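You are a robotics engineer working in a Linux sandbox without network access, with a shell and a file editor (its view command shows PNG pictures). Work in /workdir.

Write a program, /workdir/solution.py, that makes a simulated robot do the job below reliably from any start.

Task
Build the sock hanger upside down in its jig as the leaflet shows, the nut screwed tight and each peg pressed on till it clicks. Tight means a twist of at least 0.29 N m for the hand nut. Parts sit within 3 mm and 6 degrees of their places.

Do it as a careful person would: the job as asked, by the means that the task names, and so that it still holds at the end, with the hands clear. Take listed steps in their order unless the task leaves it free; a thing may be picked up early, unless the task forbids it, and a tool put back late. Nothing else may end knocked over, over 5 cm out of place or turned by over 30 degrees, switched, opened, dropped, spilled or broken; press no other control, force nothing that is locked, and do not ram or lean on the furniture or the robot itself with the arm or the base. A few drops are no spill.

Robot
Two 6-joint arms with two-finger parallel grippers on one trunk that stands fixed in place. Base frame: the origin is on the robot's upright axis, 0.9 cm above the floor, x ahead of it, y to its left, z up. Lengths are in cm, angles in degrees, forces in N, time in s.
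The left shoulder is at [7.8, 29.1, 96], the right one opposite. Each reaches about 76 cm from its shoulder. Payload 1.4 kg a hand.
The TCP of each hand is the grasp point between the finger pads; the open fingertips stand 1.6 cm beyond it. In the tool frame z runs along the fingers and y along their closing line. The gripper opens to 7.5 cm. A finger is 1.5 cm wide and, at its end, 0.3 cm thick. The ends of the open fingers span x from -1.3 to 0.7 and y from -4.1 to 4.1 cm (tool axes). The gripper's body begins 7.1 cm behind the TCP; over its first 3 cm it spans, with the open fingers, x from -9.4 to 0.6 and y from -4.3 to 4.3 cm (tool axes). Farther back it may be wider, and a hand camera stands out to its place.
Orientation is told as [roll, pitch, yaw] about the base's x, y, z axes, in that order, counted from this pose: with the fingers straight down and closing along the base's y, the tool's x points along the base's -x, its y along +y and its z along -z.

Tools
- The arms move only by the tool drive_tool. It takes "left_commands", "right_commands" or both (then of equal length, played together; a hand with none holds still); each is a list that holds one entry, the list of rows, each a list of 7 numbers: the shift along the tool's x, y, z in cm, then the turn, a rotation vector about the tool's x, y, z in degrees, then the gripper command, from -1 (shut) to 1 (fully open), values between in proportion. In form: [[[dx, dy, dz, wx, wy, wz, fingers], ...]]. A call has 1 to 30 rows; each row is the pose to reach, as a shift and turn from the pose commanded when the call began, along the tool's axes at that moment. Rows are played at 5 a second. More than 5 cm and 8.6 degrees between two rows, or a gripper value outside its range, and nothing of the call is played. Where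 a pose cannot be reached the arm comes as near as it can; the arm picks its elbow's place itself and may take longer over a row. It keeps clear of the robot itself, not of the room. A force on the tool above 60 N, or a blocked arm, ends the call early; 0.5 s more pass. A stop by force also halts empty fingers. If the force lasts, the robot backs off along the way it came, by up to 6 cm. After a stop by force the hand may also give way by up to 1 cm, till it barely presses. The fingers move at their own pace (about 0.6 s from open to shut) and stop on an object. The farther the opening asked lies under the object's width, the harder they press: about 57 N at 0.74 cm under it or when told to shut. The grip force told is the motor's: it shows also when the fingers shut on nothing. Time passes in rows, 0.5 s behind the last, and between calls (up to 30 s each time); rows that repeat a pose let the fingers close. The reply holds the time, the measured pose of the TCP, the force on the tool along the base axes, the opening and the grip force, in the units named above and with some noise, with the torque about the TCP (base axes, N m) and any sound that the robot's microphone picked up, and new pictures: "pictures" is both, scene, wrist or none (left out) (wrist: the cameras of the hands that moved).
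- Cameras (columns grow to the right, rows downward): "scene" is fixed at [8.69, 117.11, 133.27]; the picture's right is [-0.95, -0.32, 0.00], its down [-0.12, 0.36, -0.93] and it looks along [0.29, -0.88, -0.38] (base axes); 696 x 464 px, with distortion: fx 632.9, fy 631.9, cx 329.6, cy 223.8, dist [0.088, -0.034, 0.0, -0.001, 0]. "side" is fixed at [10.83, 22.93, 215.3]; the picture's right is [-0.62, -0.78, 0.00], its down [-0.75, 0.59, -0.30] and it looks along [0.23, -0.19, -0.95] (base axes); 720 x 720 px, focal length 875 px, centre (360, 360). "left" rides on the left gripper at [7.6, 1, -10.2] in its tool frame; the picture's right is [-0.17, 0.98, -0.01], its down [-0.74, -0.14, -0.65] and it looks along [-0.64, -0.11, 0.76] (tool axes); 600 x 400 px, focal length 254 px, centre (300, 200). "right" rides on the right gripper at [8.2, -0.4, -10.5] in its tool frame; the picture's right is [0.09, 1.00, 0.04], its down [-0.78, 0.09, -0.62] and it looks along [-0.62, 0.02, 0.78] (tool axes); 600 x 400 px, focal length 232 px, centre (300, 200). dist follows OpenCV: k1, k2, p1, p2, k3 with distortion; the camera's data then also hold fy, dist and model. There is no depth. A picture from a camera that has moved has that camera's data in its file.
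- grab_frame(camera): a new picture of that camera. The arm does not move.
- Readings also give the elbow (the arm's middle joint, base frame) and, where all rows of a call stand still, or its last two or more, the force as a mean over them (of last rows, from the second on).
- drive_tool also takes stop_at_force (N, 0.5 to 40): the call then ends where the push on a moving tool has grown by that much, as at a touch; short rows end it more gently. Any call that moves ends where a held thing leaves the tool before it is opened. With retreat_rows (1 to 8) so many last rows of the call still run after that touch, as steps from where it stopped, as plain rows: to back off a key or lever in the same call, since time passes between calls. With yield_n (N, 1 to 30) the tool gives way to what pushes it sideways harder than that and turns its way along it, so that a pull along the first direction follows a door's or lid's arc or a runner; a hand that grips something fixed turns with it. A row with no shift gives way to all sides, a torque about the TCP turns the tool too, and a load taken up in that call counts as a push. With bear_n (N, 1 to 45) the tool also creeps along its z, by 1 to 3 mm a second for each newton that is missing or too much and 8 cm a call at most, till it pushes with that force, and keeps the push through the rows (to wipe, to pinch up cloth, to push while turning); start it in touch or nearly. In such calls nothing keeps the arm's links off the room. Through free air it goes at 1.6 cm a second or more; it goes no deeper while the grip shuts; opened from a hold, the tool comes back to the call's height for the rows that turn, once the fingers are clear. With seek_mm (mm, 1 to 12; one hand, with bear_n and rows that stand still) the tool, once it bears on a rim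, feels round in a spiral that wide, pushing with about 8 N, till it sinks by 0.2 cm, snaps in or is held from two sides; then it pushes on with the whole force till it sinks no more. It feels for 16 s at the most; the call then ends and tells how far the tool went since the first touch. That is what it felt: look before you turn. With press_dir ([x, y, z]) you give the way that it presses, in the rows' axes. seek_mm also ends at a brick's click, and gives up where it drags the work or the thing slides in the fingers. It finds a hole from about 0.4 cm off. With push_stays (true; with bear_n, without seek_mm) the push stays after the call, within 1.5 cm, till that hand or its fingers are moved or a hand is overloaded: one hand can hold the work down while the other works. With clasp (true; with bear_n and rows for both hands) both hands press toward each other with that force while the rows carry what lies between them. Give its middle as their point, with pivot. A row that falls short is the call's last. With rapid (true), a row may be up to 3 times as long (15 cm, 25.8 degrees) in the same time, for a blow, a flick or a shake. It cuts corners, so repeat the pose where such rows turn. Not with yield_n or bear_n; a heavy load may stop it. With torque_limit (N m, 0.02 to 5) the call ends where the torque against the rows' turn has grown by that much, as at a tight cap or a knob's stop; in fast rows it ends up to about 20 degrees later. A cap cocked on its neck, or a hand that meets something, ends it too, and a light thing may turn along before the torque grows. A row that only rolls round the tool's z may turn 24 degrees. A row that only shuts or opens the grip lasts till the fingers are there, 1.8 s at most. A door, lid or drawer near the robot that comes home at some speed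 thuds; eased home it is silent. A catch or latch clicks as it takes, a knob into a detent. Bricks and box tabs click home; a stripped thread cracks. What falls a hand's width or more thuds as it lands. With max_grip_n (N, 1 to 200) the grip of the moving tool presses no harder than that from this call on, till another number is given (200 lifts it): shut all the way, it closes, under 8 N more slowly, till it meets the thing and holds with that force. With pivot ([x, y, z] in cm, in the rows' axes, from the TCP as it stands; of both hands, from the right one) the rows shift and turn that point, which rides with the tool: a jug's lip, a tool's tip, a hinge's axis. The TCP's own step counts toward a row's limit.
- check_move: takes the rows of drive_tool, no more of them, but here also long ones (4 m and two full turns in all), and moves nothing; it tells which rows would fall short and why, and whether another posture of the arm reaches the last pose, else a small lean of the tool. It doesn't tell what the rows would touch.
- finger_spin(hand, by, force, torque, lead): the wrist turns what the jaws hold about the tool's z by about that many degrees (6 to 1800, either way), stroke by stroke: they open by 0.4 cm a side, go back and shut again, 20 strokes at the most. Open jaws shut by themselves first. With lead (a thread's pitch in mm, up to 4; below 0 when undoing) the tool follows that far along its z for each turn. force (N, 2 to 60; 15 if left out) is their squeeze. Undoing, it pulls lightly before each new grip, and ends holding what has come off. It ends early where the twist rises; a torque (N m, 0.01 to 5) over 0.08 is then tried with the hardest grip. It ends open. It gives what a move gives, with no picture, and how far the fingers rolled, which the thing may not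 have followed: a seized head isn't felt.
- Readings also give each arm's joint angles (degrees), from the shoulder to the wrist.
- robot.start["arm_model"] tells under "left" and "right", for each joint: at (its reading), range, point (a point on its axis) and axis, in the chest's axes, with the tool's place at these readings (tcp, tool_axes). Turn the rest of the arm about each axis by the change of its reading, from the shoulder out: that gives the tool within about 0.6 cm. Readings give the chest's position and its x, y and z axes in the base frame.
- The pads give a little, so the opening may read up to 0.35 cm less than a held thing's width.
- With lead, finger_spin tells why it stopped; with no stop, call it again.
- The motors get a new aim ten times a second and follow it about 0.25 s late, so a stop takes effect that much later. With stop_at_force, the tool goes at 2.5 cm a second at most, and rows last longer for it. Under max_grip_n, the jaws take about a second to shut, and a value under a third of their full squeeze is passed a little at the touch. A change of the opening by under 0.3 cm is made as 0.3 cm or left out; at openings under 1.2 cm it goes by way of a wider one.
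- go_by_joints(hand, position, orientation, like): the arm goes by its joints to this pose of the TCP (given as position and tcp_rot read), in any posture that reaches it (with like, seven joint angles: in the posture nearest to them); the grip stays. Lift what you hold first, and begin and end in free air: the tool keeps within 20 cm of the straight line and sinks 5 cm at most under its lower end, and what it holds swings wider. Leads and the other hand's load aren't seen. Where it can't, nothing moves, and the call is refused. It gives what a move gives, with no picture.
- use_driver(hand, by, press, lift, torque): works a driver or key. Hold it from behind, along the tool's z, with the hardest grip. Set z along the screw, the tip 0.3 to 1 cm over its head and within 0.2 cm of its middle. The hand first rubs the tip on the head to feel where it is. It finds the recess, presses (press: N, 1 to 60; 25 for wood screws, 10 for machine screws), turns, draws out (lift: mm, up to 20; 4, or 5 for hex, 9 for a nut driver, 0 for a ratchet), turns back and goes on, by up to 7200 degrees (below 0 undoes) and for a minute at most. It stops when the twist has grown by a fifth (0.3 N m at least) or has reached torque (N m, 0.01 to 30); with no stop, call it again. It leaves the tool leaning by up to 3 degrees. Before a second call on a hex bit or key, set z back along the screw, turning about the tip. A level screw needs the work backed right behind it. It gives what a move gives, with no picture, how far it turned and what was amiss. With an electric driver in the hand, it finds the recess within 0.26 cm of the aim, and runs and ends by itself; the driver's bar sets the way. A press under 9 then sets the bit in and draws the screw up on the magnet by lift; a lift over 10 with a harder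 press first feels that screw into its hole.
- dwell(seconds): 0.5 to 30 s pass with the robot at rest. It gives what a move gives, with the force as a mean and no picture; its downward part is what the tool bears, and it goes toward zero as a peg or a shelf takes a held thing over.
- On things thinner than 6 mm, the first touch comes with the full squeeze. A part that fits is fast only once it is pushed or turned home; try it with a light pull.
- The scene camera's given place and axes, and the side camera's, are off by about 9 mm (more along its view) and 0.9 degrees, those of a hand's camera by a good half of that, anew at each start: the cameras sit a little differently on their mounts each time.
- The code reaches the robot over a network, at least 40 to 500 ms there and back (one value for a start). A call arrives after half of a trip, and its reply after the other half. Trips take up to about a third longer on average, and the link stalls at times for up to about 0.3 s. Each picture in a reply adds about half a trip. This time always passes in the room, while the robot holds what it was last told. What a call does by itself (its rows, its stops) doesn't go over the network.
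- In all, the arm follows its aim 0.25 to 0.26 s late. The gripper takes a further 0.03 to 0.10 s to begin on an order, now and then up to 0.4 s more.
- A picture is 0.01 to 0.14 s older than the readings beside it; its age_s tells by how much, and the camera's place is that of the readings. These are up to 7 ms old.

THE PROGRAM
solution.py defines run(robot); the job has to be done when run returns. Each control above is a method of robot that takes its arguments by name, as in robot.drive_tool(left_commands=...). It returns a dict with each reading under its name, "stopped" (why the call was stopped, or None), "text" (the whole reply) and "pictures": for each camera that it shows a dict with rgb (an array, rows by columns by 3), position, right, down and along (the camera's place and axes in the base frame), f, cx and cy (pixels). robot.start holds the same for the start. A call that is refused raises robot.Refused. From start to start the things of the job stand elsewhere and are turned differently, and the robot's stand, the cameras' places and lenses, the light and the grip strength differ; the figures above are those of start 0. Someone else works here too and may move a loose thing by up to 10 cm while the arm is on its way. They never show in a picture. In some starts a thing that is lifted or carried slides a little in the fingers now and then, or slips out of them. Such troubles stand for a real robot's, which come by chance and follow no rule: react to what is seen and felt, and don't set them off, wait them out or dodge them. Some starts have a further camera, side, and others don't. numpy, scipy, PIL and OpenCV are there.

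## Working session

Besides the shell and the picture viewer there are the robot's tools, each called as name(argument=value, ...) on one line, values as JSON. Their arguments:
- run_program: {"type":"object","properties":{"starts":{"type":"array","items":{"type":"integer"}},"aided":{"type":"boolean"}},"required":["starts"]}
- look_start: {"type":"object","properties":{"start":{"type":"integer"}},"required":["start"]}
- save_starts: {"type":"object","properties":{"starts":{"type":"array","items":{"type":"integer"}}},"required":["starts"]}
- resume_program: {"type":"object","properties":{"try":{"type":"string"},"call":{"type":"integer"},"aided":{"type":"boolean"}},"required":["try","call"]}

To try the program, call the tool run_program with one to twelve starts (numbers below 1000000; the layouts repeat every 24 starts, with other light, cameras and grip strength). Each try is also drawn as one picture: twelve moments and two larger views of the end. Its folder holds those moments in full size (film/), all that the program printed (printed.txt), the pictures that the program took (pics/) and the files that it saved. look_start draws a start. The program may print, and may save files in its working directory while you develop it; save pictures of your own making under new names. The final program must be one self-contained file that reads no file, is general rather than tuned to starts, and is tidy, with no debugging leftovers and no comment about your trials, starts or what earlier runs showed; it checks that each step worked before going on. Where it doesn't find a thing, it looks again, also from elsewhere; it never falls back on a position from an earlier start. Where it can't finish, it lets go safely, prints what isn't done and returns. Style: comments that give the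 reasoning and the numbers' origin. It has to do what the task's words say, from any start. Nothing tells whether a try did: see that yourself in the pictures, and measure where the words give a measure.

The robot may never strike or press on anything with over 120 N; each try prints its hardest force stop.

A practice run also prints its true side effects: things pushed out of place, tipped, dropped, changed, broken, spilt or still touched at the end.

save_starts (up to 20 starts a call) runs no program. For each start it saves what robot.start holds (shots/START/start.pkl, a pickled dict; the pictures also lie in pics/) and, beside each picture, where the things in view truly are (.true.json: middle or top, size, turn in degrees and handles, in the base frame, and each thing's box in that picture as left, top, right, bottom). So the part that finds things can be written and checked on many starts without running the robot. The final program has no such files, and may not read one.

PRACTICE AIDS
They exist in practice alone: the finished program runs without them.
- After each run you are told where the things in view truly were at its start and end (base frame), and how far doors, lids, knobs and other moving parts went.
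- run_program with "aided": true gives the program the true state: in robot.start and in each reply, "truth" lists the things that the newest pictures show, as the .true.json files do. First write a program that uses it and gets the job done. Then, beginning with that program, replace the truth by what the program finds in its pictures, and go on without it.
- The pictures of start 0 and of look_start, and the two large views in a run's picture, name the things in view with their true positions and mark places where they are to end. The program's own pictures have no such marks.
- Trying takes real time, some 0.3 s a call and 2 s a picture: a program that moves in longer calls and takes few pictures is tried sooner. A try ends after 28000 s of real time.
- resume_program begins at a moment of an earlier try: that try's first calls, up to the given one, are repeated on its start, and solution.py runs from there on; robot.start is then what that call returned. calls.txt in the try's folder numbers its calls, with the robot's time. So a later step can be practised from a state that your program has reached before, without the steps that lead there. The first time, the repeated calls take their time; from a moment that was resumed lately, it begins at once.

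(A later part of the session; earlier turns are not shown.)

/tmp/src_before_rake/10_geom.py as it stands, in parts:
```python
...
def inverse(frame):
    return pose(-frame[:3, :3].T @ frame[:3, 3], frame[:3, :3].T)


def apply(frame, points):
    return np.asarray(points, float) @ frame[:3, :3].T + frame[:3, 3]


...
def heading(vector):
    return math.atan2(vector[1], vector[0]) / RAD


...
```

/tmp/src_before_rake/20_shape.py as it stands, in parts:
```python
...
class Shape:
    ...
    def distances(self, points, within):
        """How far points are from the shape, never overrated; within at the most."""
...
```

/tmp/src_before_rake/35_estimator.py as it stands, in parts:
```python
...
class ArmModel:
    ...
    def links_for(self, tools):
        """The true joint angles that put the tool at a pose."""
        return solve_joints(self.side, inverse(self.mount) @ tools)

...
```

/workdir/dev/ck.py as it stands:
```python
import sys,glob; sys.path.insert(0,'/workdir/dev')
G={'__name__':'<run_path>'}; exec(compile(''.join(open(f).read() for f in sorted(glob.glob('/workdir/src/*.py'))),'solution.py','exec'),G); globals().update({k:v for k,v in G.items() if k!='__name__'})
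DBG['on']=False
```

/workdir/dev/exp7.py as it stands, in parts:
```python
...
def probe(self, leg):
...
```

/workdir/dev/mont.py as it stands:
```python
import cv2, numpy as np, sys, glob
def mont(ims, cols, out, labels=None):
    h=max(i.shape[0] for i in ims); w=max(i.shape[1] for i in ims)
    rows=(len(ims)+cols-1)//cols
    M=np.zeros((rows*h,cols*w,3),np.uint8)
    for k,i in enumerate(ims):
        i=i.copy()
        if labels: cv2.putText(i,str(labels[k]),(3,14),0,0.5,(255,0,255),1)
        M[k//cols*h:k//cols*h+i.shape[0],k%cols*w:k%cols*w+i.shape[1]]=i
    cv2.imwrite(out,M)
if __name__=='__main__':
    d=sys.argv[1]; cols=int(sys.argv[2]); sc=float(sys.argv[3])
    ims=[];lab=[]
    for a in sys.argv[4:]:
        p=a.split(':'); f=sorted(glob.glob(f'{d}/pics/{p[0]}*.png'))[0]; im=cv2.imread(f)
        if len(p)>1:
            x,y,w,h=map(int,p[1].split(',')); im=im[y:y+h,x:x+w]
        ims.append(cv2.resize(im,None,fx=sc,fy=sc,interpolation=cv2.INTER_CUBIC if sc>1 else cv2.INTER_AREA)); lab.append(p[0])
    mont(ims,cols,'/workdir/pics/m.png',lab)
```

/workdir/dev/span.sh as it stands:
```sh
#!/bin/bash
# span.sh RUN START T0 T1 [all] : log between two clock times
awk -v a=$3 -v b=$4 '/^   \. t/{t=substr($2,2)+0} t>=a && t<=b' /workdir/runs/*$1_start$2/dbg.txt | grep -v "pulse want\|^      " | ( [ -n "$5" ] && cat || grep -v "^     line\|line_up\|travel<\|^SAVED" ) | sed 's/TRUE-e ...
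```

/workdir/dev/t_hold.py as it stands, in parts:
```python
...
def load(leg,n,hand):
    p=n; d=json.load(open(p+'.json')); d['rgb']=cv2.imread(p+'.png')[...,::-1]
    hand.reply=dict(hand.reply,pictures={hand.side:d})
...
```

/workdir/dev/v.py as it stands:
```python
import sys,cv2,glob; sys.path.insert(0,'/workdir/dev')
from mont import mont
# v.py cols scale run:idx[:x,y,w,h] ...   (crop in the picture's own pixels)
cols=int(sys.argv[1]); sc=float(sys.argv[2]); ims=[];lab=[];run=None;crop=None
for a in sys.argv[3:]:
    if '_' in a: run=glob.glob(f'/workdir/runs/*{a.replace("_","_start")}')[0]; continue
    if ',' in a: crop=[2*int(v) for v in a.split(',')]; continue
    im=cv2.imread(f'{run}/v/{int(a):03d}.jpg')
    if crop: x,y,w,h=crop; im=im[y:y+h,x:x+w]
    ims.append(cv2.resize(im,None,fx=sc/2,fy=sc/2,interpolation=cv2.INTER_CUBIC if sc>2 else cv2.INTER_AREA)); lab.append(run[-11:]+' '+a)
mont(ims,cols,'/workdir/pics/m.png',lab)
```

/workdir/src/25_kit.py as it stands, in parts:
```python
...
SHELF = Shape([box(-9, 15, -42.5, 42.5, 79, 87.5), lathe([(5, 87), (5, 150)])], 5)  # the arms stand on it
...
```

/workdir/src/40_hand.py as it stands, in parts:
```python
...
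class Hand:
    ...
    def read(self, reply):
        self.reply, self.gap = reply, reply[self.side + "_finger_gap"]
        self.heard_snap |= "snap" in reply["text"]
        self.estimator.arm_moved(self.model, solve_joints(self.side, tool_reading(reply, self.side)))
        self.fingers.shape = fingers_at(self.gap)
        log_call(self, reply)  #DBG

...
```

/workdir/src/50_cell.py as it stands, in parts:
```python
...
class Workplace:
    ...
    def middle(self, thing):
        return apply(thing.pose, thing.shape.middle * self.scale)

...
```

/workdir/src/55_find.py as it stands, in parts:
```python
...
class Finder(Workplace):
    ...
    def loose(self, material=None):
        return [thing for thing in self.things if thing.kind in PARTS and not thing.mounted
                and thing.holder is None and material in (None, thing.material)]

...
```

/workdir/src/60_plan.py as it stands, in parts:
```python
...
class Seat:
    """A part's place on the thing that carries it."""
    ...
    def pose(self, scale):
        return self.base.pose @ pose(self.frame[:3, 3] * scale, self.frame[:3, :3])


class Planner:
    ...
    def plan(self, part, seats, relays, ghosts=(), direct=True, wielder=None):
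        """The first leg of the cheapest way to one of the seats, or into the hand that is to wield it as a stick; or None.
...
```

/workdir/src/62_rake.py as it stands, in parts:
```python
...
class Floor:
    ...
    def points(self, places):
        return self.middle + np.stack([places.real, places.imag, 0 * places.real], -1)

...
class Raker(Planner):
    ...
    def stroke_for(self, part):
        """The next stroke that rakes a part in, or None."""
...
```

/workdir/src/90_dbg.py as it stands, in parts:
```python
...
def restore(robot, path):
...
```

```bash
cd /workdir && python dev/v.py 3 0.5 049_62 231 232 233 234 235 236; cat src/25_kit.py
```

```text
# ---------------------------------------------------------------------------
# The kit. Its dimensions were measured in close pictures from many sides, at
# the size at which a hanger arm is 14.4 cm long; the estimator finds the size
# of the kit at hand. Each part has its origin in the middle of its foot and z
# upward, as it will sit in the hanger.
# ---------------------------------------------------------------------------

PLATE = 0.8  # thickness of the jig's base and of the pin board
DECK = 7.6  # height of the jig's posts and of the hub's plate, on which the arms lie
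PIN_RADIUS, PIN_HEIGHT, SCREW_HEIGHT = 2.86, 1.05, 3.1  # on the hub
ARM_HALF_WIDTH, ARM_HEIGHT, ARM_HOLE, ARM_STUDS = 0.75, 1.07, -6.065, {"yellow": -0.765, "blue": 5.98}
DISC_RADIUS, DISC_HEIGHT = 2.76, 0.8
NUT_RADIUS, NUT_HEIGHT = 1.31, 1.54
PEG_RADIUS, PEG_LENGTH = 0.805, 5.33
STUD_RADIUS, STUD_HEIGHT = 0.27, 0.91
LEAFLET_LEAN = 29
TABLE_GUESS = 74.0  # a usual table; it only starts the search, and the cameras find the true height


def stud(foot, x=0.0, y=0.0, height=STUD_HEIGHT, radius=STUD_RADIUS):
    return lathe([(radius, foot), (radius, foot + height)], x, y, 12)


PEG_JAW = ([(0.46, 1.27), (0.74, 1.27), (0.57, 3.08), (0.21, 3.08)],
           [(0, 3.08), (0.57, 3.08), (0.635, 4.2), (0.32, PEG_LENGTH), (0, 4.98)])
SHAPES = {
    "jig": Shape([solid @ turn(Z * 45).T for solid in (box(-12.97, 12.97, -12.97, 12.97, 0, PLATE),
                                                       box(-3.81, 3.81, -3.81, 3.81, PLATE, 7.05))]
                 + four_times(box(9.7, 15.39, -1.1, 1.1, PLATE, DECK)), 0.6),
    "hub": Shape([lathe([(4.63, -0.39), (4.63, 0)], sides=64), lathe([(0.86, 0), (0.86, ARM_HEIGHT)]),
                  stud(ARM_HEIGHT, height=SCREW_HEIGHT - ARM_HEIGHT, radius=0.36)]
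                 + four_times(stud(0, PIN_RADIUS, height=PIN_HEIGHT))
                 + four_times(box(1.95, 4.42, 0.845, 1.1, 0, 0.62)) + four_times(box(1.95, 4.42, -1.1, -0.845, 0, 0.62)),
                 0.27),
    "board": Shape([box(-8.15, 8.15, -8.15, 8.15, 0, PLATE)]
                   + [stud(PLATE, x, y, 0.7, 0.245) for x in (-5.48, 0, 5.48) for y in (-5.48, 0, 5.48)], 0.47),
    "leaflet": Shape([box(0, 0.3, -21, 21, 0, 30) @ turn(Y * LEAFLET_LEAN).T], 1.0),
    "arm": Shape([box(-7.2, 7.2, -ARM_HALF_WIDTH, ARM_HALF_WIDTH, 0, ARM_HEIGHT)]
                 + [stud(ARM_HEIGHT, x) for x in ARM_STUDS.values()], 0.27, [circle(0.34, ARM_HEIGHT, ARM_HOLE, sides=12)]),
    "disc": Shape([lathe([(DISC_RADIUS, 0), (DISC_RADIUS, DISC_HEIGHT)], sides=48)], 0.27,
                  [circle(0.41, DISC_HEIGHT, sides=12)]),
    "nut": Shape([lathe([(NUT_RADIUS, 0), (NUT_RADIUS, 1.3), (1.17, NUT_HEIGHT)]), stud(NUT_HEIGHT)], 0.19),
    "peg": Shape([lathe([(PEG_RADIUS, 0), (PEG_RADIUS, 1.27)])]
                 + [slab([(side * x, z) for x, z in outline], 0.578) for side in (1, -1) for outline in PEG_JAW], 0.17),
}
SHAPES["standing peg"] = SHAPES["peg"]  # on its socket, a peg is handled like the nut
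PARTS = ("arm", "disc", "nut", "peg", "standing peg")
CLOUDS = {kind: SHAPES[kind].cloud(0.5) for kind in PARTS}

# The robot's own shapes, measured the same way. A finger's origin lies on its pad, level with the TCP.
FINGER_TIP, FINGER_WAIST = (-0.7, 0.54, 0, 0.283, 1.58), (-2.93, 0.535, 0.066, 0.75, -1.06)
FINGER_ROOT, FINGER_END = (-5.9, 0.595, 0.329, 2.337, -4.975), (-5.9, 0.595, 0.37, 2.52, -6.2)
SHUT_TIP = frustum((*FINGER_TIP[:2], -FINGER_TIP[3], *FINGER_TIP[3:]))[0]
PALM = Shape([box(-9.4, 0.7, -7, 7, -9, -5.7)], 5)  # as far as it hides things from its camera
SHELF = Shape([box(-9, 15, -42.5, 42.5, 79, 87.5), lathe([(5, 87), (5, 150)])], 5)  # the arms stand on it


@functools.lru_cache(64)
def fingers_at(gap):
    solids = frustum(FINGER_TIP, FINGER_WAIST), frustum(FINGER_WAIST, FINGER_ROOT, FINGER_END)
    return Shape([(solid + Y * gap / 2) * (1, side, 1) for side in (1, -1) for solid in solids], 0.27)
```

View /workdir/pics/m.png

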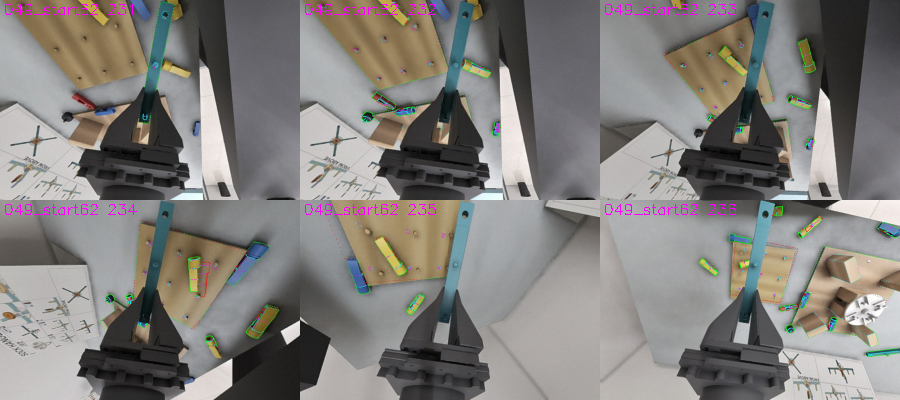

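```bash
cd /workdir && dev/span.sh 049 62 185 200 all | cut -c1-200 | head -30; dev/span.sh 049 62 327 340 all | cut -c1-200 | head -24; dev/span.sh 049 62 376 392 all | cut -c1-200 | head -40;  python dev/v.py 2 0.55 049_62 208 214 225 232
```

```text
 . t185.1 l move<pick [37.56 38.83 79.53] lag [0.1 -1.2 -1.3 2.2 -0. -0. ] F [-0.9, -0.5, -4.6] gap 1.5 
 lifted gap 1.5 T [-0.09 -0.03 0.16] tilt 1/2 foot [77.4, 79.9]
RAKE? yellow [19.54 -34.53 73.91] [('l', -5.2, array([1.5, -8.5]), None)]
 . t193.2 l travel<stroke [49.82 -6.25 97.73] lag [0.1 -2.2 0.7 -1.8 -1.1 0.8] F [11.4, -9.0, 2.2] gap 1.5 
 . t196.7 l travel<stroke [23.65 -28.23 87.21] lag [-0.4 1.4 0.7 -2.2 1. -0.9] F [0.5, -0.2, 3.9] gap 1.48 
SETBACK the stick has slid in the fingers
 . t197.7 l relax<recover<persist [23.68 -28.33 87.38] lag [-0.1 -0.2 -0.1 0.4 0.1 0.1] F [-0.9, 0.1, -1.0] gap 1.48 
 . t199.0 l move<recover [23.84 -28.36 91.37] lag [0.3 -1.7 -1.2 1.9 0.2 -0. ] F [-1.7, 0.6, -3.7] gap 1.48 
 . t327.6 r move<pick [46.81 -43.2 79.64] lag [-0.2 -1.5 -1.1 1.8 -0.3 0.1] F [0.2, 0.1, -3.3] gap 1.53 
 lifted gap 1.53 T [-0.17 -0.15 -0.93] tilt 13/1 foot [75.1, 80.5]
RAKE? yellow [19.52 -34.56 73.9 ] [('r', -2.0, array([1.8, -10.3]), None)]
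 . t334.2 r travel<stroke [37.97 -22.67 87.78] lag [0.2 -1.5 0.6 -1.2 -1.2 -1.7] F [9.8, 0.7, 0.0] gap 1.48 
 . t337.3 r travel<stroke [23.84 -21.72 83.82] lag [0.1 -1.2 1.2 -2.8 -0.6 -0.7] F [5.1, 3.0, 0.4] gap 1.48 
SETBACK the stick has slid in the fingers
 . t338.3 r relax<recover<persist [23.81 -21.74 83.83] lag [0. -0. -0.2 -0.2 -0.1 0. ] F [-1.2, -1.0, -0.9] gap 1.48 
 . t339.8 r move<recover [23.85 -21.78 87.27] lag [-0.3 -1.4 -1. 1.4 -0. -0. ] F [-0.3, 1.4, -5.3] gap 1.48 
 . t383.1 r travel<stroke [34.39 -23.09 101.81] lag [0.4 -1.6 1.1 0.8 -1.3 -1.7] F [7.3, -0.7, 3.0] gap 1.48 
 . t387.5 r travel<stroke [24.75 -21.29 83.51] lag [0. 0.6 0.8 -1.4 -0.7 -0.6] F [1.1, 0.6, 3.1] gap 1.48 
 . t389.5 r move<settle [24.9 -21.48 81.93] lag [-0.4 0.9 0.8 -1.5 -1. -0.6] F [0.2, 0.4, 3.7] gap 1.48 
```

View /workdir/pics/m.png

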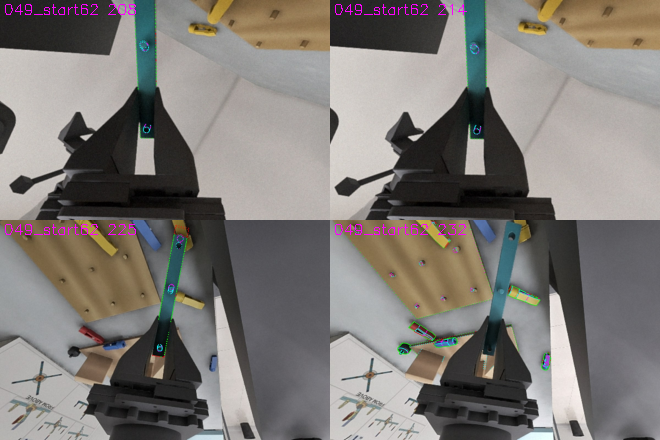

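```bash
cd /workdir && cat > /tmp/t.py <<'EOF'
exec(open('/workdir/dev/ck.py').read())
W,=restore(None,'runs/049_start62/stock.pkl')
for t in W.things: print(t.kind,t.material,W.middle(t), round(heading(t.pose[:3,2*(t.kind=='peg')])))
EOF
python /tmp/t.py; python dev/v.py 2 1 049_62 350,0,500,400 232 233;  ls runs/049_start62/*.pkl | tr '\n' ' '
```

```text
jig wood [40.53 -3.62 77.73] 34
hub white [40.53 -3.62 82.97] 34
board wood [ 32.17 -30.87  74.61] 79
leaflet white [73.93 -9.33 87.19] -12
arm teal [50.61 34.59 74.86] -18
peg yellow [ 27.73 -33.45  75.45] 102
peg yellow [ 30.14 -45.82  74.61] 48
arm teal [65.15 22.59 74.73] 101
arm teal [50.32 15.55 74.83] -132
peg yellow [ 20.62 -19.19  74.61] 130
peg blue [ 40.48 -16.9   75.49] -11
peg blue [50.1  -5.01 75.44] 5
peg red [ 43.7  -21.11  74.37] 101
disc orange [36.89 21.38 74.22] 0
peg blue [21.47  0.29 74.56] -111
arm teal [30.56 29.63 74.86] -106
nut dark [ 52.99 -19.18  75.  ] -1
peg blue [ 22.2  -31.1   74.75] 100
peg yellow [ 19.54 -34.52  74.61] -98
runs/049_start62/dark0.5.pkl runs/049_start62/dark1.0.pkl runs/049_start62/orange1.0.pkl runs/049_start62/stock.pkl runs/049_start62/teal1.0.pkl runs/049_start62/teal2.0.pkl runs/049_start62/teal3.0.pkl runs/049_start62/teal4.0.pkl runs/049_start62/yellow1.0.pkl runs/049_start62/yellow2.0.pkl runs/049_start62/yellow2.5.pkl runs/049_start62/yellow3.0.pkl 
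```

```bash
cd /workdir && python -c "
import cv2,numpy as np
a=[cv2.imread('runs/049_start62/v/%d.jpg'%k)[:520,200:1100] for k in (232,233)]
cv2.imwrite('pics/m.png',cv2.resize(np.hstack(a),None,fx=.75,fy=.75,interpolation=cv2.INTER_AREA))"
```

```text
(no output)
```

View /workdir/pics/m.png

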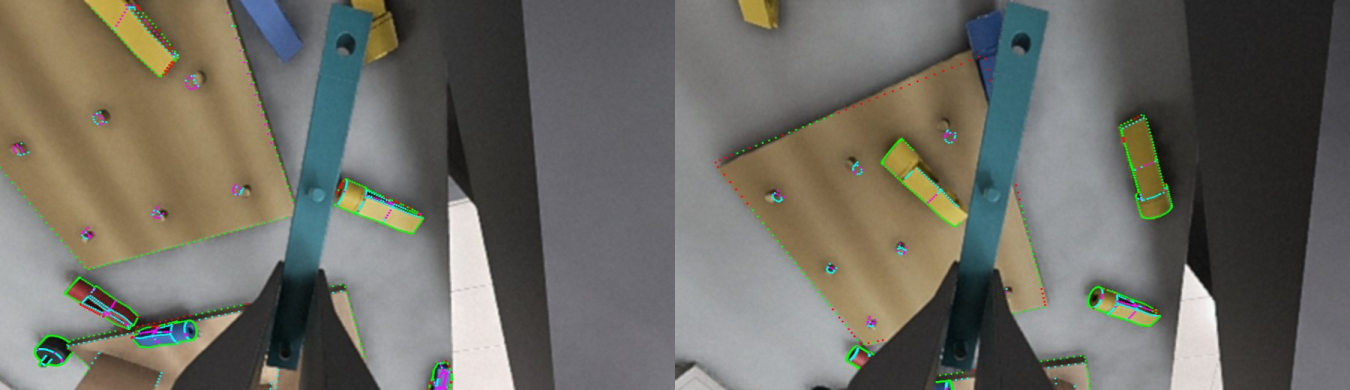

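```bash
cd /workdir && grep -l "check_move" dev/*.py dev/*/*.py 2>/dev/null; ls dev | tr '\n' ' '; grep -h -i "robot itself\|keeps clear\|its own\|trunk" runs/*/dbg.txt runs/*/printed.txt 2>/dev/null | cut -c1-330 | head -8; sed -n 80,144p src/10_geom.py
```

```text
dev/exp6.py
dev/run1.py
alltruth.pkl base0.py base1.py blk.py brief.py build.py callof.sh ck.py dims.json dims.py dims_it.py exp1.py exp1_run.py exp2.py exp3.py exp4.py exp5.py exp6.py exp7.py exp8.py exp_truth.py explore1.py finger_ba.py fitcal.py hold_arm.pkl hold_peg.pkl holdset.pkl holdset.py leads.py lib.py mont.py offline.py ortho.py pegs.py plans.sh plot.py ready.py resume.py resume2.py run1.py showlog.py span.sh story.sh sub.py t_brute.py t_drag.py t_find.py t_fingers.py t_hold.py t_hold2.py t_plan.py t_spot.py t_stick.py t_touch.py t_yaw.py unpick.py v.py 
# ---------------------------------------------------------------------------
# The arms' kinematics. The link lengths are those of robot.start["arm_model"].
# Joints are counted alike for both arms: all zero with the upper arm upright
# and the forearm and the fingers pointing ahead.
# ---------------------------------------------------------------------------

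MOUNT = {"left": np.array([6.0, 30.0, 96.0]), "right": np.array([6.0, -30.0, 96.0])}
SHOULDER, UPPER_ARM, FOREARM, WRIST = 2.0, 26.4, np.array([24.5, 0.0, 6.0]), 7.4
MAX_SPAN = 51.2  # from the shoulder to the wrist's first joint
WRIST_TO_TCP = np.array([4.4, 0.0, 16.63])
TOOL_AT_ZERO = np.array([[0, 0, 1.0], [0, 1, 0], [-1, 0, 0]])
JOINT_MIN = np.array([-140.0, -88, -64, -88, -88, -118])  # the elbow's is 12 degrees short of straight
JOINT_MAX = np.array([140.0, 118, 85, 88, 88, 118])


def chain(side, joints):
    """The TCP's pose, and a point on and the direction of each joint's axis."""
    yaw = turn(Z * joints[0])
    shoulder = MOUNT[side] + yaw[:, 0] * SHOULDER
    link = yaw @ turn(Y * joints[1])
    elbow = shoulder + link[:, 2] * UPPER_ARM
    link = link @ turn(Y * joints[2])
    cuff = elbow + link @ FOREARM
    pitch = link @ turn(Y * joints[3])
    wrist = cuff + pitch[:, 0] * WRIST
    link = pitch @ turn(Z * joints[4])
    tool = link @ turn(X * joints[5]) @ TOOL_AT_ZERO
    points = np.array([MOUNT[side], shoulder, elbow, cuff, wrist, wrist])
    axes = np.array([Z, yaw[:, 1], yaw[:, 1], yaw[:, 1], pitch[:, 2], link[:, 0]])
    return pose(wrist + tool @ WRIST_TO_TCP, tool), points, axes


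def jacobian(side, joints, point):
    """Shift of a point that rides with the tool, and the tool's turn, per degree of each joint."""
    _, points, axes = chain(side, joints)
    return np.vstack([np.cross(axes, point - points).T * RAD, axes.T])


def solve_joints(side, tools):
    """Closed-form inverse kinematics, elbow up, for one pose or many. Out of reach, it falls short."""
    axes = tools[..., :3, :3]
    x, y, z = np.moveaxis(tools[..., :3, 3] - axes @ WRIST_TO_TCP - MOUNT[side], -1, 0)
    yaw = np.arctan2(y, x)
    first, second, third = np.moveaxis(axes @ TOOL_AT_ZERO.T, (-2, -1), (0, 1))
    ahead, aside = np.cos(yaw) * first + np.sin(yaw) * second, np.cos(yaw) * second - np.sin(yaw) * first
    pitch = np.arctan2(-third[0], ahead[0])
    out, up = np.hypot(x, y) - SHOULDER - WRIST * np.cos(pitch), z + WRIST * np.sin(pitch)
    upper, fore, span = UPPER_ARM, norm(FOREARM), np.minimum(np.hypot(out, up), MAX_SPAN)
    shoulder = np.arctan2(out, up) - np.arccos(np.clip((upper**2 + span**2 - fore**2) / (2 * upper * span), -1, 1))
    elbow = np.arcsin(np.clip((upper**2 + fore**2 - span**2) / (2 * upper * fore), -1, 1)) + math.asin(FOREARM[2] / fore)
    return np.stack([yaw, shoulder, elbow, pitch - shoulder - elbow,
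                     np.arcsin(np.clip(aside[0], -1, 1)), np.arctan2(-aside[2], aside[1])], -1) / RAD


def joint_room(joints):
    """How far the nearest joint is from its end; a nearly straight elbow, which steers badly, counts less."""
    return np.minimum((joints - JOINT_MIN - (0, 0, 8, 0, 0, 0)) * (1, 1, 0.5, 1, 1, 1), JOINT_MAX - joints).min(-1)


def tool_axes(yaw, tilt):
    """Fingers closing level, leaning out by tilt (camera side down) toward the heading yaw."""
    return turn(Z * yaw) @ turn(-Y * tilt) @ DOWN
```

```bash
cd /workdir && cat dev/exp6.py | head -40; grep -h -i "short\|itself" runs/*/printed.txt | cut -c1-300 | sort | uniq -c | sort -rn | head -12; grep -h "ARRIVED\|out of reach" runs/0[2-4]*/dbg.txt | cut -c1-300 | head -20; cat dev/build.py; python - <<'EOF'
import pickle,numpy as np
d=pickle.load(open('/workdir/dev/alltruth.pkl','rb'))
print(type(d)); 
k=list(d)[0] if isinstance(d,dict) else 0
print(k, str(d[k])[:600])
EOF
```

```text
def run(robot):
    start = tool_reading(robot.start, 'left')
    rng = np.random.default_rng(0)
    out = []
    while len(out) < 500:
        t = pose((rng.uniform(17, 40), rng.uniform(-25, 60), rng.choice([rng.uniform(73, 79), rng.uniform(82, 92)])), tool_axes(rng.uniform(-180, 180), rng.uniform(-35, 95)))
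        q = solve_joints('left', t)
        if joint_room(q) < 2 or norm(chain('left', q)[0][:3, 3] - t[:3, 3]) > 0.1: continue
        if t[2, 3] < 80 and angle_between(t[:3, 2], -Z) > 48: continue
        q0 = solve_joints('left', start)
        rows = []
        for s in (0.33, 0.66, 1):
            m = inverse(start) @ nudged(chain('left', q0 + s * (q - q0))[0], Z * 6 * (s < 1))
            rows.append([float(v) for v in (*m[:3, 3], *turn_of(m[:3, :3]), -0.2)])
        try:
            r = robot.check_move(left_commands=[rows])['text']
        except robot.Refused as e:
            r = 'refused ' + str(e)
        out.append((t, q, r))
    pickle.dump(out, open('probe.pkl', 'wb'))
      1 {'stopped': None, 'text': 'right hand would fall short: row 1 (row 1: joint 6 at its end (1 is at the shoulder); short by 0.1 cm and 45.0 degrees; no clear posture reaches the last pose from here)', 'right hand would fall short': 'row 1 (row 1: joint 6 at its end (1 is at the shoulder); short by 0.1
      1 left hand out of reach, approached as far as the arm can: row 6 (row 6: joint 4 at its end (1 is at the shoulder); short by 1.9 cm and 0.0 degrees)
SETBACK a yellow peg is out of reach
SETBACK a yellow peg is out of reach
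   . t134.8 l grip<shut<scoop [59.64  5.48 77.63] lag [-0.2  2.5  0.6  1.2  1.5  0.5] F [6.6, -1.1, 0.9] gap 2.91  ["left hand out of reach, approached as far as the arm can: row 1 (row 1: the arm can't take that pose from this posture; short by 0.0 cm and 4.0 degrees)"]
SETBACK the left arm stopped: out of reach
   . t807.4 r click<mount<carry [33.23  7.66 85.66] lag [-0.1  6.7  3.3  0.5 19.9  0.1] F [0.6, -0.2, 16.9] gap 1.02  ["right hand out of reach, approached as far as the arm can: row 1 (row 1: the arm would meet the robot's body; short by 1.2 cm and 2.0 degrees)"]
   . t120.2 l travel<travel [ 15.83  47.96 102.9 ] lag [ 1.1 -1.  -0.9  1.7  0.6  0.5] F [-0.2, -1.7, -5.4] gap 7.51  ['left hand out of reach, approached as far as the arm can: row 14 (row 14: joint 4 at its end (1 is at the shoulder); short by 0.5 cm and 1.0 degrees)']
   . t262.4 l travel<travel [ 17.04  48.45 103.23] lag [ 2.6 -2.6  3.2  1.5  0.7  1.1] F [4.5, 4.0, 4.7] gap 7.45  ['left hand out of reach, approached as far as the arm can: row 18 (row 18: joint 4 at its end (1 is at the shoulder); short by 0.6 cm and 1.0 degrees)']
SETBACK the left arm stopped: out of reach
  ARRIVED off by [-0.75 -0.33 -1.45] tight 0.0
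  ARRIVED off by [0.87 0.17 1.28] tight 0.0
  ARRIVED off by [-0.4   0.32 -1.43] tight 0.0
  ARRIVED off by [ 2.19  0.39 -0.39] tight 0.0
  ARRIVED off by [ 2.88 -1.44 -0.28] tight 0.0
  ARRIVED off by [ 2.13  0.56 -0.35] tight 0.0
  ARRIVED off by [-0.27  0.24 -1.75] tight 0.0
  ARRIVED off by [-0.71  0.09  1.64] tight 0.0
  ARRIVED off by [ 1.04 -0.22  7.15] tight 0.0
  ARRIVED off by [ 1.9  -0.03  7.27] tight 0.0
  ARRIVED off by [2.63 0.08 7.28] tight 0.0
  ARRIVED off by [2.85 0.06 7.26] tight 0.0
import glob,sys,re
final='final' in sys.argv
extra=[a for a in sys.argv[1:] if a.endswith('.py')]
out=[]
for f in sorted(glob.glob('/workdir/src/*.py'))+extra:
    if final and '_dbg' in f: continue
    for l in open(f):
        if final and l.rstrip().endswith('#DBG'): continue
        out.append(l)
s=''.join(out).rstrip()+'\n'
compile(s,'solution.py','exec')
open('/workdir/solution.py','w').write(s); print(s.count('\n'),'lines')
<class 'dict'>
0 [{'name': 'hanger arm', 'centre': [39.3, 27.4, 74.2], 'size': [14.4, 1.5, 2.1], 'yaw': -47.0, 'tilt': 0, 'foot_top_z': [73.1, 75.2], 'box': [346, 60, 427, 148]}, {'name': 'hanger arm', 'centre': [51.4, 42.1, 74.2], 'size': [14.4, 1.5, 2.1], 'yaw': -179.0, 'tilt': 0, 'foot_top_z': [73.1, 75.2], 'box': [453, 116, 483, 191]}, {'name': 'hanger arm', 'centre': [33.2, 12.1, 74.2], 'size': [14.4, 1.5, 2.1], 'yaw': -73.0, 'tilt': 0, 'foot_top_z': [73.1, 75.2], 'box': [228, 56, 322, 120]}, {'name': 'hanger arm', 'centre': [55.2, 35.7, 74.2], 'size': [14.4, 1.5, 2.1], 'yaw': 12.0, 'tilt': 0, 'foot_top_z
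```

```bash
cd /workdir && ls runs/*/probe.pkl; cat > /tmp/t.py <<'EOF'
exec(open('/workdir/dev/ck.py').read())
import glob
W,=restore(None,'runs/049_start62/yellow3.0.pkl')
h=W.hands[0]
rows=[]
for f in glob.glob('runs/*/probe.pkl'):
    d=pickle.load(open(f,'rb'))
    if len(d[0])!=3 or not isinstance(d[0][2],str): continue
    for t,q,r in d:
        tool,pts,room=h.points(q,3.0)
        pts=apply(inverse(h.model.mount),pts)
        dist=SHELF.distances(pts,10); k=dist.argmin()
        nf=2*len(h.FINGER_POINTS)
        rows.append((dist.min(), 'finger' if k<nf else 'palm' if k<nf+112 else 'motor' if k<nf+178 else 'cam' if k<nf+len(h.body) else 'arm', 'body' in r and 'row 3' in r, pts[k], r[:150]))
rows.sort(key=lambda r:r[0])
for r in rows:
    if 0<r[0]<3.6: print('%.2f'%r[0],r[1],r[2],r[3])
d=pickle.load(open('/workdir/dev/alltruth.pkl','rb'))
xs=sorted((t['centre'][0],t['centre'][1],s,t['name']) for s in d for t in d[s] if t['centre'][0]<24)
print(len(d),xs)
EOF
python /tmp/t.py
```

```text
runs/020_start5/probe.pkl
0.07 palm True [14.85  1.25 87.57]
0.07 finger False [15.    5.28 87.57]
0.17 cam True [15.17 -8.86 85.53]
0.18 finger False [15.18  3.56 87.41]
0.19 cam True [13.47 42.69 79.28]
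0.39 palm False [15.39 -8.5  84.04]
0.39 finger False [15.39 18.21 87.63]
0.46 cam True [15.46 42.69 79.81]
0.50 cam False [13.    6.93 88.  ]
0.52 palm False [15.52 30.4  79.7 ]
0.57 finger False [15.57  1.43 87.96]
0.59 finger False [15.18  8.83 88.09]
0.66 finger True [15.66  0.45 82.48]
0.67 cam False [ 7.78 14.96 88.17]
0.71 cam False [15.71 42.65 87.92]
0.73 palm False [15.73 36.72 82.15]
0.76 palm True [15.76 11.68 82.64]
0.81 palm True [15.81 11.46 79.84]
0.85 finger False [15.85 40.07 88.1 ]
0.87 cam False [14.7  43.37 87.89]
0.88 finger False [15.88 43.08 88.03]
0.95 finger False [15.69 17.99 88.45]
0.96 finger False [15.96 11.77 85.44]
0.97 cam False [15.95 -2.17 88.47]
1.11 palm False [16.11 42.35 87.03]
1.11 cam False [12.79 24.98 88.61]
1.15 finger False [ 16.01 -11.59  88.65]
1.15 cam False [16.15 23.32 85.77]
1.15 cam True [16.15  3.3  79.31]
1.16 cam True [16.16 16.88 78.58]
1.21 motor False [ 16.21 -10.81  88.61]
1.21 arm True [11.5  -5.39 88.71]
1.22 palm False [16.22 18.29 82.12]
1.25 palm False [16.25 24.31 85.92]
1.27 cam False [16.27 13.58 88.07]
1.30 cam False [16.3  10.71 85.08]
1.31 finger False [16.31 -9.85 82.51]
1.35 cam False [15.53 43.85 87.62]
1.36 cam False [ 16.36 -16.78  84.21]
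1.38 finger False [16.38 15.08 81.64]
1.46 finger False [16.46 43.06 84.58]
1.64 palm False [16.64 42.39 85.84]
1.72 palm False [16.72 37.28 87.69]
1.76 finger False [16.76 -0.95 80.97]
1.77 cam False [10.65 44.27 84.9 ]
1.78 cam False [16.78 35.78 88.6 ]
1.79 palm False [16.79 16.23 83.45]
1.80 finger True [16.8  22.66 89.  ]
1.80 finger False [16.8   3.43 88.81]
1.80 cam False [16.8   5.48 89.07]
1.81 finger False [16.81  7.46 89.17]
1.85 finger False [16.71 41.87 89.35]
1.87 cam False [16.87 -2.03 81.44]
1.87 finger False [16.67 25.02 89.37]
1.90 cam False [16.9  -2.76 83.11]
1.91 finger False [16.9  11.86 89.41]
2.03 finger False [17.03  6.51 89.23]
2.04 finger False [16.88 44.54 89.42]
2.07 finger False [16.16  3.88 89.57]
2.12 palm False [17.12 21.68 86.6 ]
2.17 cam False [13.38 39.86 89.67]
2.24 cam False [11.82 14.69 89.74]
2.30 finger False [16.14 20.16 89.8 ]
2.31 finger False [ 17.31 -14.76  89.47]
2.31 palm False [17.31 -0.15 83.54]
2.34 palm False [17.34 -4.79 84.94]
2.35 cam False [17.35  3.54 85.01]
2.37 palm False [17.37  4.43 83.51]
2.38 palm True [17.38 44.   87.22]
2.41 cam False [15.99 30.5  89.91]
2.43 palm False [17.41 -1.81 89.93]
2.43 palm False [17.43 -6.59 86.15]
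2.45 finger False [17.45 29.42 89.93]
2.46 cam False [17.46  3.76 83.64]
2.47 finger False [ 17.47 -18.33  86.97]
2.50 palm False [17.5  -6.24 86.6 ]
2.53 palm False [17.53  5.04 86.29]
2.54 cam False [17.54  0.24 81.57]
2.58 finger False [17.44 -1.61 90.08]
2.62 finger False [17.54 24.91 90.12]
2.63 finger False [17.63 10.98 81.34]
2.65 palm False [17.65 10.15 80.45]
2.71 finger False [17.65 45.21 89.87]
2.78 palm False [17.78 -9.49 86.16]
2.79 finger False [ 17.79 -17.47  89.7 ]
2.79 arm False [  7.56   1.89 112.73]
2.80 arm False [17.19  4.47 90.3 ]
2.84 cam False [17.84  2.4  88.99]
2.94 finger False [17.74  2.03 90.44]
3.04 cam False [18.04 14.04 88.01]
3.10 cam False [17.55 15.16 90.6 ]
3.11 palm False [18.11 22.88 88.14]
3.22 finger False [ 17.25 -11.57  90.72]
3.27 finger False [17.19 -3.7  90.77]
3.31 finger False [ 18.22 -16.29  90.81]
3.33 cam False [18.21 -5.7  90.83]
3.44 finger False [18.44  1.18 90.89]
3.45 palm False [18.45  3.54 80.35]
3.58 cam False [18.58 28.44 80.14]
40 [(9.4, -50.4, 15, 'swivel peg'), (9.4, -50.4, 39, 'swivel peg'), (9.7, -62.5, 15, 'hand nut'), (9.7, -62.5, 39, 'hand nut'), (10.3, -55.7, 15, 'swivel peg'), (10.4, -55.6, 39, 'swivel peg'), (19.1, -34.5, 14, 'swivel peg'), (19.3, -34.7, 38, 'swivel peg'), (20.4, -19.1, 14, 'swivel peg'), (20.5, -19.2, 38, 'swivel peg'), (20.8, -31.5, 14, 'swivel peg'), (21.3, 0.3, 38, 'swivel peg'), (21.5, 0.7, 14, 'swivel peg'), (21.6, 17.2, 5, 'hanger arm'), (21.6, 17.2, 29, 'hanger arm'), (21.8, -31.3, 38, 'swivel peg'), (22.0, -1.3, 28, 'swivel peg'), (22.0, -1.2, 4, 'swivel peg'), (22.4, -55.3, 15, 'pin board'), (22.4, -51.3, 40, 'swivel peg'), (22.5, -51.4, 16, 'swivel peg'), (22.7, 19.9, 13, 'hanger arm'), (22.7, 19.9, 37, 'hanger arm'), (23.4, 19.0, 2, 'hanger arm'), (23.4, 19.0, 26, 'hanger arm'),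 (23.6, 4.9, 2, 'swivel peg'), (23.7, 5.1, 26, 'swivel peg')]
```

```bash
cd /workdir && for r in $(ls -d runs/04*_start14 runs/04*_start38 | sed 's/runs\///;s/_start/:/'); do echo == $r; python dev/brief.py ${r%:*} ${r#*:} | grep -E "RAKE|\((1[0-9]|2[0-3]),-" | cut -c1-150; done; cat > /tmp/t.py <<'EOF'
import glob,time
src=open('/workdir/dev/ck.py').read()
import sys
m=sys.argv[1]
exec(src.replace("open(f).read()","open(f).read().replace('\"shelf\": 2.3','\"shelf\": %s').replace('(0, 20, 35, 44, 52, 60, 70)','(-45,-30,-15,0, 20, 35, 44, 52, 60, 70)')"%m))
for ck in ('stock','yellow3.0'):
    W,=restore(None,'runs/049_start62/%s.pkl'%ck)
    seats=[Seat(W.hub,pose((6,0,1)))] if ck=='stock' else [s for s in W.seats['yellow'] if not s.part]
    for p in W.loose():
        if W.middle(p)[0]<24:
            leg=W.planner.plan(p,seats,True)
            print(ck,p.material,W.middle(p),leg and (leg.hand.side,leg.grasp.label,leg.skew,round(leg.risk,1)))
            if not leg or leg.risk>11:
                t=time.time(); s=W.planner.stroke_for(p)
                print('   stroke',s and (s.hand.side,round(s.cost,1),s.shift,bool(s.fetch),s.hand.model.links_for(s.start).round()),time.time()-t)
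EOF
python /tmp/t.py 2.3 > /tmp/a.txt & python /tmp/t.py 1.0 > /tmp/b.txt; wait; cat /tmp/a.txt; echo; cat /tmp/b.txt
```

```text
== 045:38
 895 v309  yellow r x2.6 y0 t44 s-10/15 (22,-21) c19.6 relay |T
 972 v325  yellow r x2.6 y0 t34 s0/-15 (20,-32) c20.1 relay | !the right arm stopped: out of reach
 993 v327  yellow r x2.6 y0 t24 s0/-15 (20,-32) c24.5 relay | !the right arm stopped: out of reach
1002 v327  yellow r x2.6 y0 t34 s0/-15 (20,-32) c24.6 relay | !the right arm stopped: out of reach
1012 v327  RAKE? yellow [ 19.56 -34.56 73.93] [] |
1012 v327  yellow r x2.6 y0 t44 s0/-15 (20,-32) c26.7 relay |T
1259 v378  blue r x2.6 y0 t-24 s-10/0 (22,-34) c18.0 relay | !the peg is not where it was
1280 v379  blue r x2.6 y180 t-24 s0/0 (22,-33) c18.8 relay |T
stock yellow [ 20.62 -19.19  74.61] ('right', (0.8, -0.55, 180, -32), (-10, 0), 8.9)
stock blue [21.47  0.29 74.56] ('right', (2.85, -0.47, 180, -32), (0, 0), 2.1)
stock blue [ 22.2  -31.1   74.75] ('right', (2.6, 0.15, 180, -32), (0, 0), 5.7)
stock yellow [ 19.54 -34.52  74.61] ('right', (2.6, 0.15, 0, 24), (0, -15), 14.6)
   stroke ('left', -5.0, array([ 1.49, -8.47,  0.  ]), True, array([-66.,  51.,   4., -33., -24., -17.])) 5.38612174987793
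yellow3.0 blue [21.48  0.24 74.66] ('right', (2.85, -0.47, 180, -24), (0, 0), 2.1)
yellow3.0 yellow [ 17.52 -29.28  74.42] None
   stroke None 4.2566962242126465
yellow3.0 blue [ 23.22 -36.66  74.56] ('right', (0.8, -0.55, 180, 34), (0, 0), 3.3)

stock yellow [ 20.62 -19.19  74.61] ('right', (2.85, -0.47, 180, -32), (0, 0), 3.8)
stock blue [21.47  0.29 74.56] ('left', (2.85, -0.47, 0, -24), (20, 0), 4.3)
stock blue [ 22.2  -31.1   74.75] ('right', (2.6, 0.15, 0, 24), (-10, 0), 4.8)
stock yellow [ 19.54 -34.52  74.61] ('right', (2.6, 0.15, 0, 24), (-10, -15), 10.3)
yellow3.0 blue [21.48  0.24 74.66] ('left', (2.85, -0.47, 0, -12), (20, 0), 3.8)
yellow3.0 yellow [ 17.52 -29.28  74.42] None
   stroke ('right', -5.0, array([ 0.94, -5.32,  0.  ]), False, array([ 20.,  32.,  47.,  39.,  14., -51.])) 4.250533580780029
yellow3.0 blue [ 23.22 -36.66  74.56] ('right', (0.8, -0.55, 180, 24), (0, 0), 2.2)ls: cannot access 'runs/04*_start14': No such file or directory
```

```bash
cd /workdir && grep -h "out of reach, app" runs/04[3-9]*/dbg.txt | cut -c1-330; ls -d runs/*_start14 runs/*_start38
```

```text
   . t1476.9 l click<plug<mount [33.45 -2.42 86.95] lag [  0.    5.3   3.2   1.  -17.8  -0.1] F [-0.3, 1.3, 16.6] gap 1.0  ["left hand out of reach, approached as far as the arm can: row 1 (row 1: the arm would meet the robot's body; short by 0.6 cm and 1.0 degrees)"]
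   . t958.0 l click<plug<mount [32.9  -3.02 84.73] lag [ 0.1  4.2  3.3 17.4 -0.3 -0.1] F [0.4, 1.1, 14.3] gap 1.04  ["left hand out of reach, approached as far as the arm can: row 1 (row 1: the arm would meet the robot's body; short by 0.5 cm and 1.0 degrees)"]
   . t1154.1 r click<plug<mount [38.78 -2.58 85.14] lag [-0.2  6.2  4.8 23.7  4.1 -0. ] F [-0.8, 1.2, 17.2] gap 1.05  ["right hand out of reach, approached as far as the arm can: row 1 (row 1: the arm would meet the robot's body; short by 1.7 cm and 3.0 degrees)"]
   . t968.5 l sink<push<plug [34.66  3.68 85.54] lag [ 0.1  2.9  2.1  7.1 -2.5 -0.2] F [1.3, -1.2, 11.1] gap 1.08  ["left hand out of reach, approached as far as the arm can: row 2 (row 2: the arm would meet the robot's body; short by 0.5 cm and 1.0 degrees)", 'heard: snap']
   . t988.9 r pulse<settle<pick [ 19.97 -34.14  77.82] lag [ 0.  -0.9  0.2 -0.2 -0.1  0.2] F [-0.7, -0.5, 1.8] gap 2.99  ["right hand out of reach, approached as far as the arm can: row 1 (row 1: the arm would meet the robot's body; short by 0.7 cm and 2.0 degrees)"]
   . t998.6 r travel<pick [ 19.62 -34.12  81.23] lag [ -9.4  -2.3   3.2  -9.4   7.5 -10.3] F [-1.1, -1.2, -4.1] gap 2.99  ["right hand out of reach, approached as far as the arm can: row 1 (row 1: the arm would meet the robot's body; short by 0.4 cm and 1.0 degrees)"]
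   . t1007.9 r travel<pick [ 19.41 -34.13  84.68] lag [  0.3   7.9   5.5 -16.7  -0.    0.5] F [-2.7, -2.4, -4.0] gap 2.99  ["right hand out of reach, approached as far as the arm can: row 1 (row 1: the arm would meet the robot's body; short by 0.6 cm and 1.0 degrees)"]
   . t121.2 r travel<inspect [ 17.27 -35.39  95.05] lag [-0.7 -1.9  2.3  1.  -1.8  3.8] F [4.0, -2.4, 4.0] gap 7.51  ["right hand out of reach, approached as far as the arm can: row 3 (row 3: the arm would meet the robot's body; short by 0.3 cm and 1.0 degrees)"]
   . t1144.5 r click<pressed<plug [36.34  3.01 85.86] lag [-0.1  5.5  4.1 16.1  5.8  0. ] F [0.7, -0.5, 13.5] gap 1.08  ["right hand out of reach, approached as far as the arm can: row 1 (row 1: the arm would meet the robot's body; short by 1.4 cm and 3.0 degrees)"]
   . t209.9 r pulse<line_up<landings [ 46.83 -45.53  84.38] lag [-0.2 -0.5 -0.  -0.3  0.1 -0.3] F [-1.1, 0.4, -1.7] gap 1.36  ['right hand out of reach, approached as far as the arm can: row 1 (row 1: joint 6 at its end (1 is at the shoulder); short by 0.6 cm and 2.0 degrees)']
   . t1140.7 r click<pressed<plug [33.64  8.34 86.76] lag [ 0.1  5.5  3.   2.4 15.6 -0.1] F [0.2, -0.5, 13.6] gap 1.01  ["right hand out of reach, approached as far as the arm can: row 1 (row 1: the arm would meet the robot's body; short by 1.0 cm and 2.0 degrees)"]
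   . t1152.8 r click<pressed<stuck [33.62  8.36 86.62] lag [-0.   5.1  2.9  2.8 15.  -0.1] F [0.7, -0.7, 14.3] gap 1.01  ["right hand out of reach, approached as far as the arm can: row 1 (row 1: the arm would meet the robot's body; short by 0.4 cm and 1.0 degrees)"]
   . t1388.3 l click<pressed<plug [29.18 13.65 85.73] lag [-0.1  3.5  3.9 13.1  9.   0.1] F [3.6, -2.2, 13.7] gap 1.01  ["left hand out of reach, approached as far as the arm can: row 1 (row 1: the arm would meet the robot's body; short by 1.1 cm and 3.0 degrees)"]
   . t911.4 r click<pressed<plug [37.91 -6.65 85.95] lag [-0.2  4.6  3.8 15.7  6.3  0.1] F [0.8, -1.0, 14.0] gap 1.01  ["right hand out of reach, approached as far as the arm can: row 1 (row 1: the arm would meet the robot's body; short by 0.6 cm and 1.0 degrees)"]
   . t1046.2 r click<pressed<plug [33.32  6.95 85.06] lag [-0.1  4.1  2.9 13.   2.7 -0.1] F [-0.1, -0.7, 12.0] gap 1.02  ["right hand out of reach, approached as far as the arm can: row 1 (row 1: the arm would meet the robot's body; short by 0.4 cm and 1.0 degrees)"]
   . t1156.9 l click<pressed<plug [33.03 -2.99 84.71] lag [ 0.1  4.8  3.7 19.  -0.2 -0.1] F [0.5, -0.2, 12.6] gap 1.02  ["left hand out of reach, approached as far as the arm can: row 1 (row 1: the arm would meet the robot's body; short by 1.3 cm and 3.0 degrees)"]
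   . t1167.4 l click<pressed<stuck [32.8  -2.89 84.6 ] lag [ 0.2  4.3  3.6 18.8 -0.   0. ] F [1.1, -1.2, 10.9] gap 1.02  ["left hand out of reach, approached as far as the arm can: row 1 (row 1: the arm would meet the robot's body; short by 1.6 cm and 3.0 degrees)"]
   . t1424.9 r click<pressed<plug [ 28.19 -10.04  84.57] lag [ 0.2  3.9  3.7 17.5 -8.8  0.2] F [3.1, 3.1, 11.8] gap 1.02  ["right hand out of reach, approached as far as the arm can: row 1 (row 1: the arm would meet the robot's body; short by 0.7 cm and 2.0 degrees)"]
   . t1737.5 r click<pressed<plug [ 30.71 -36.61  86.17] lag [  0.2   4.    2.8  -4.  -27.1   0.5] F [1.1, 0.9, 23.6] gap 1.25  ["right hand out of reach, approached as far as the arm can: row 1 (row 1: the arm would meet the robot's body; short by 0.9 cm and 2.0 degrees)"]
   . t1767.8 r click<pressed<plug [ 38.45 -10.9   85.38] lag [-0.1  4.   3.5 14.5  5.5 -0.6] F [-0.1, -0.2, 13.7] gap 1.33  ["right hand out of reach, approached as far as the arm can: row 1 (row 1: the arm would meet the robot's body; short by 0.8 cm and 2.0 degrees)"]
   . t916.0 l click<pressed<plug [32.22 -1.86 86.72] lag [  0.1   4.6   2.2  -4.6 -16.    0.2] F [0.6, 0.8, 15.1] gap 1.12  ["left hand out of reach, approached as far as the arm can: row 1 (row 1: the arm would meet the robot's body; short by 0.5 cm and 1.0 degrees)"]
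   . t1205.9 r click<pressed<plug [27.78  1.85 84.59] lag [ 0.1  5.2  4.8 22.5 -4.3  0.2] F [1.6, 2.1, 15.5] gap 1.12  ["right hand out of reach, approached as far as the arm can: row 1 (row 1: the arm would meet the robot's body; short by 0.7 cm and 1.0 degrees)", 'heard: snap']
   . t2047.7 r click<pressed<plug [ 38.48 -12.04  84.92] lag [ 0.1  5.5  5.1 25.3 -6.4  0.6] F [4.1, 1.1, 17.2] gap 1.03  ["right hand out of reach, approached as far as the arm can: row 1 (row 1: the arm would meet the robot's body; short by 0.5 cm and 1.0 degrees)"]
   . t1187.0 r click<pressed<plug [39.18 -2.39 84.61] lag [-0.2  6.2  4.8 22.9  4.5 -0. ] F [2.6, 0.8, 16.4] gap 1.04  ["right hand out of reach, approached as far as the arm can: row 1 (row 1: the arm would meet the robot's body; short by 1.0 cm and 2.0 degrees)"]
   . t1427.5 l click<pressed<plug [34.69  3.01 85.39] lag [ 0.2  3.   2.5 11.  -3.2 -0. ] F [0.3, 0.0, 9.7] gap 1.04  ["left hand out of reach, approached as far as the arm can: row 1 (row 1: the arm would meet the robot's body; short by 0.6 cm and 1.0 degrees)"]
   . t906.5 l grip<press_home<fill [59.01  8.53 86.32] lag [-0.2  1.8  0.3  1.2 -0.6 -0.2] F [-0.5, 0.5, 0.0] gap 4.32  ["left hand out of reach, approached as far as the arm can: row 1 (row 1: the arm can't take that pose from this posture; short by 0.0 cm and 3.0 degrees)"]
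   . t968.2 l grip<press_home<fill [58.98  8.44 85.91] lag [-0.3  2.   0.4  0.4 -0.5 -0.2] F [-1.8, 1.6, -0.6] gap 4.29  ["left hand out of reach, approached as far as the arm can: row 1 (row 1: the arm can't take that pose from this posture; short by 0.0 cm and 3.0 degrees)", 'stops so far: 1']
   . t1437.9 r click<pressed<plug [34.66  2.92 85.84] lag [-0.   4.3  3.2 13.2  4.2  0.3] F [0.3, 1.1, 11.6] gap 1.09  ["right hand out of reach, approached as far as the arm can: row 1 (row 1: the arm would meet the robot's body; short by 1.1 cm and 2.0 degrees)"]
   . t1449.4 r click<pressed<stuck [34.49  2.85 85.69] lag [ 0.   4.   3.2 12.8  3.6  0.5] F [0.5, 0.1, 10.6] gap 1.09  ["right hand out of reach, approached as far as the arm can: row 1 (row 1: the arm would meet the robot's body; short by 1.0 cm and 2.0 degrees)"]
   . t1029.4 r click<pressed<plug [36.37 -9.06 85.12] lag [-0.   3.1  2.5 11.2  4.4  0.1] F [1.6, -0.9, 9.0] gap 1.09  ["right hand out of reach, approached as far as the arm can: row 1 (row 1: the arm would meet the robot's body; short by 0.7 cm and 1.0 degrees)"]
runs/036_start14
runs/045_start38
```

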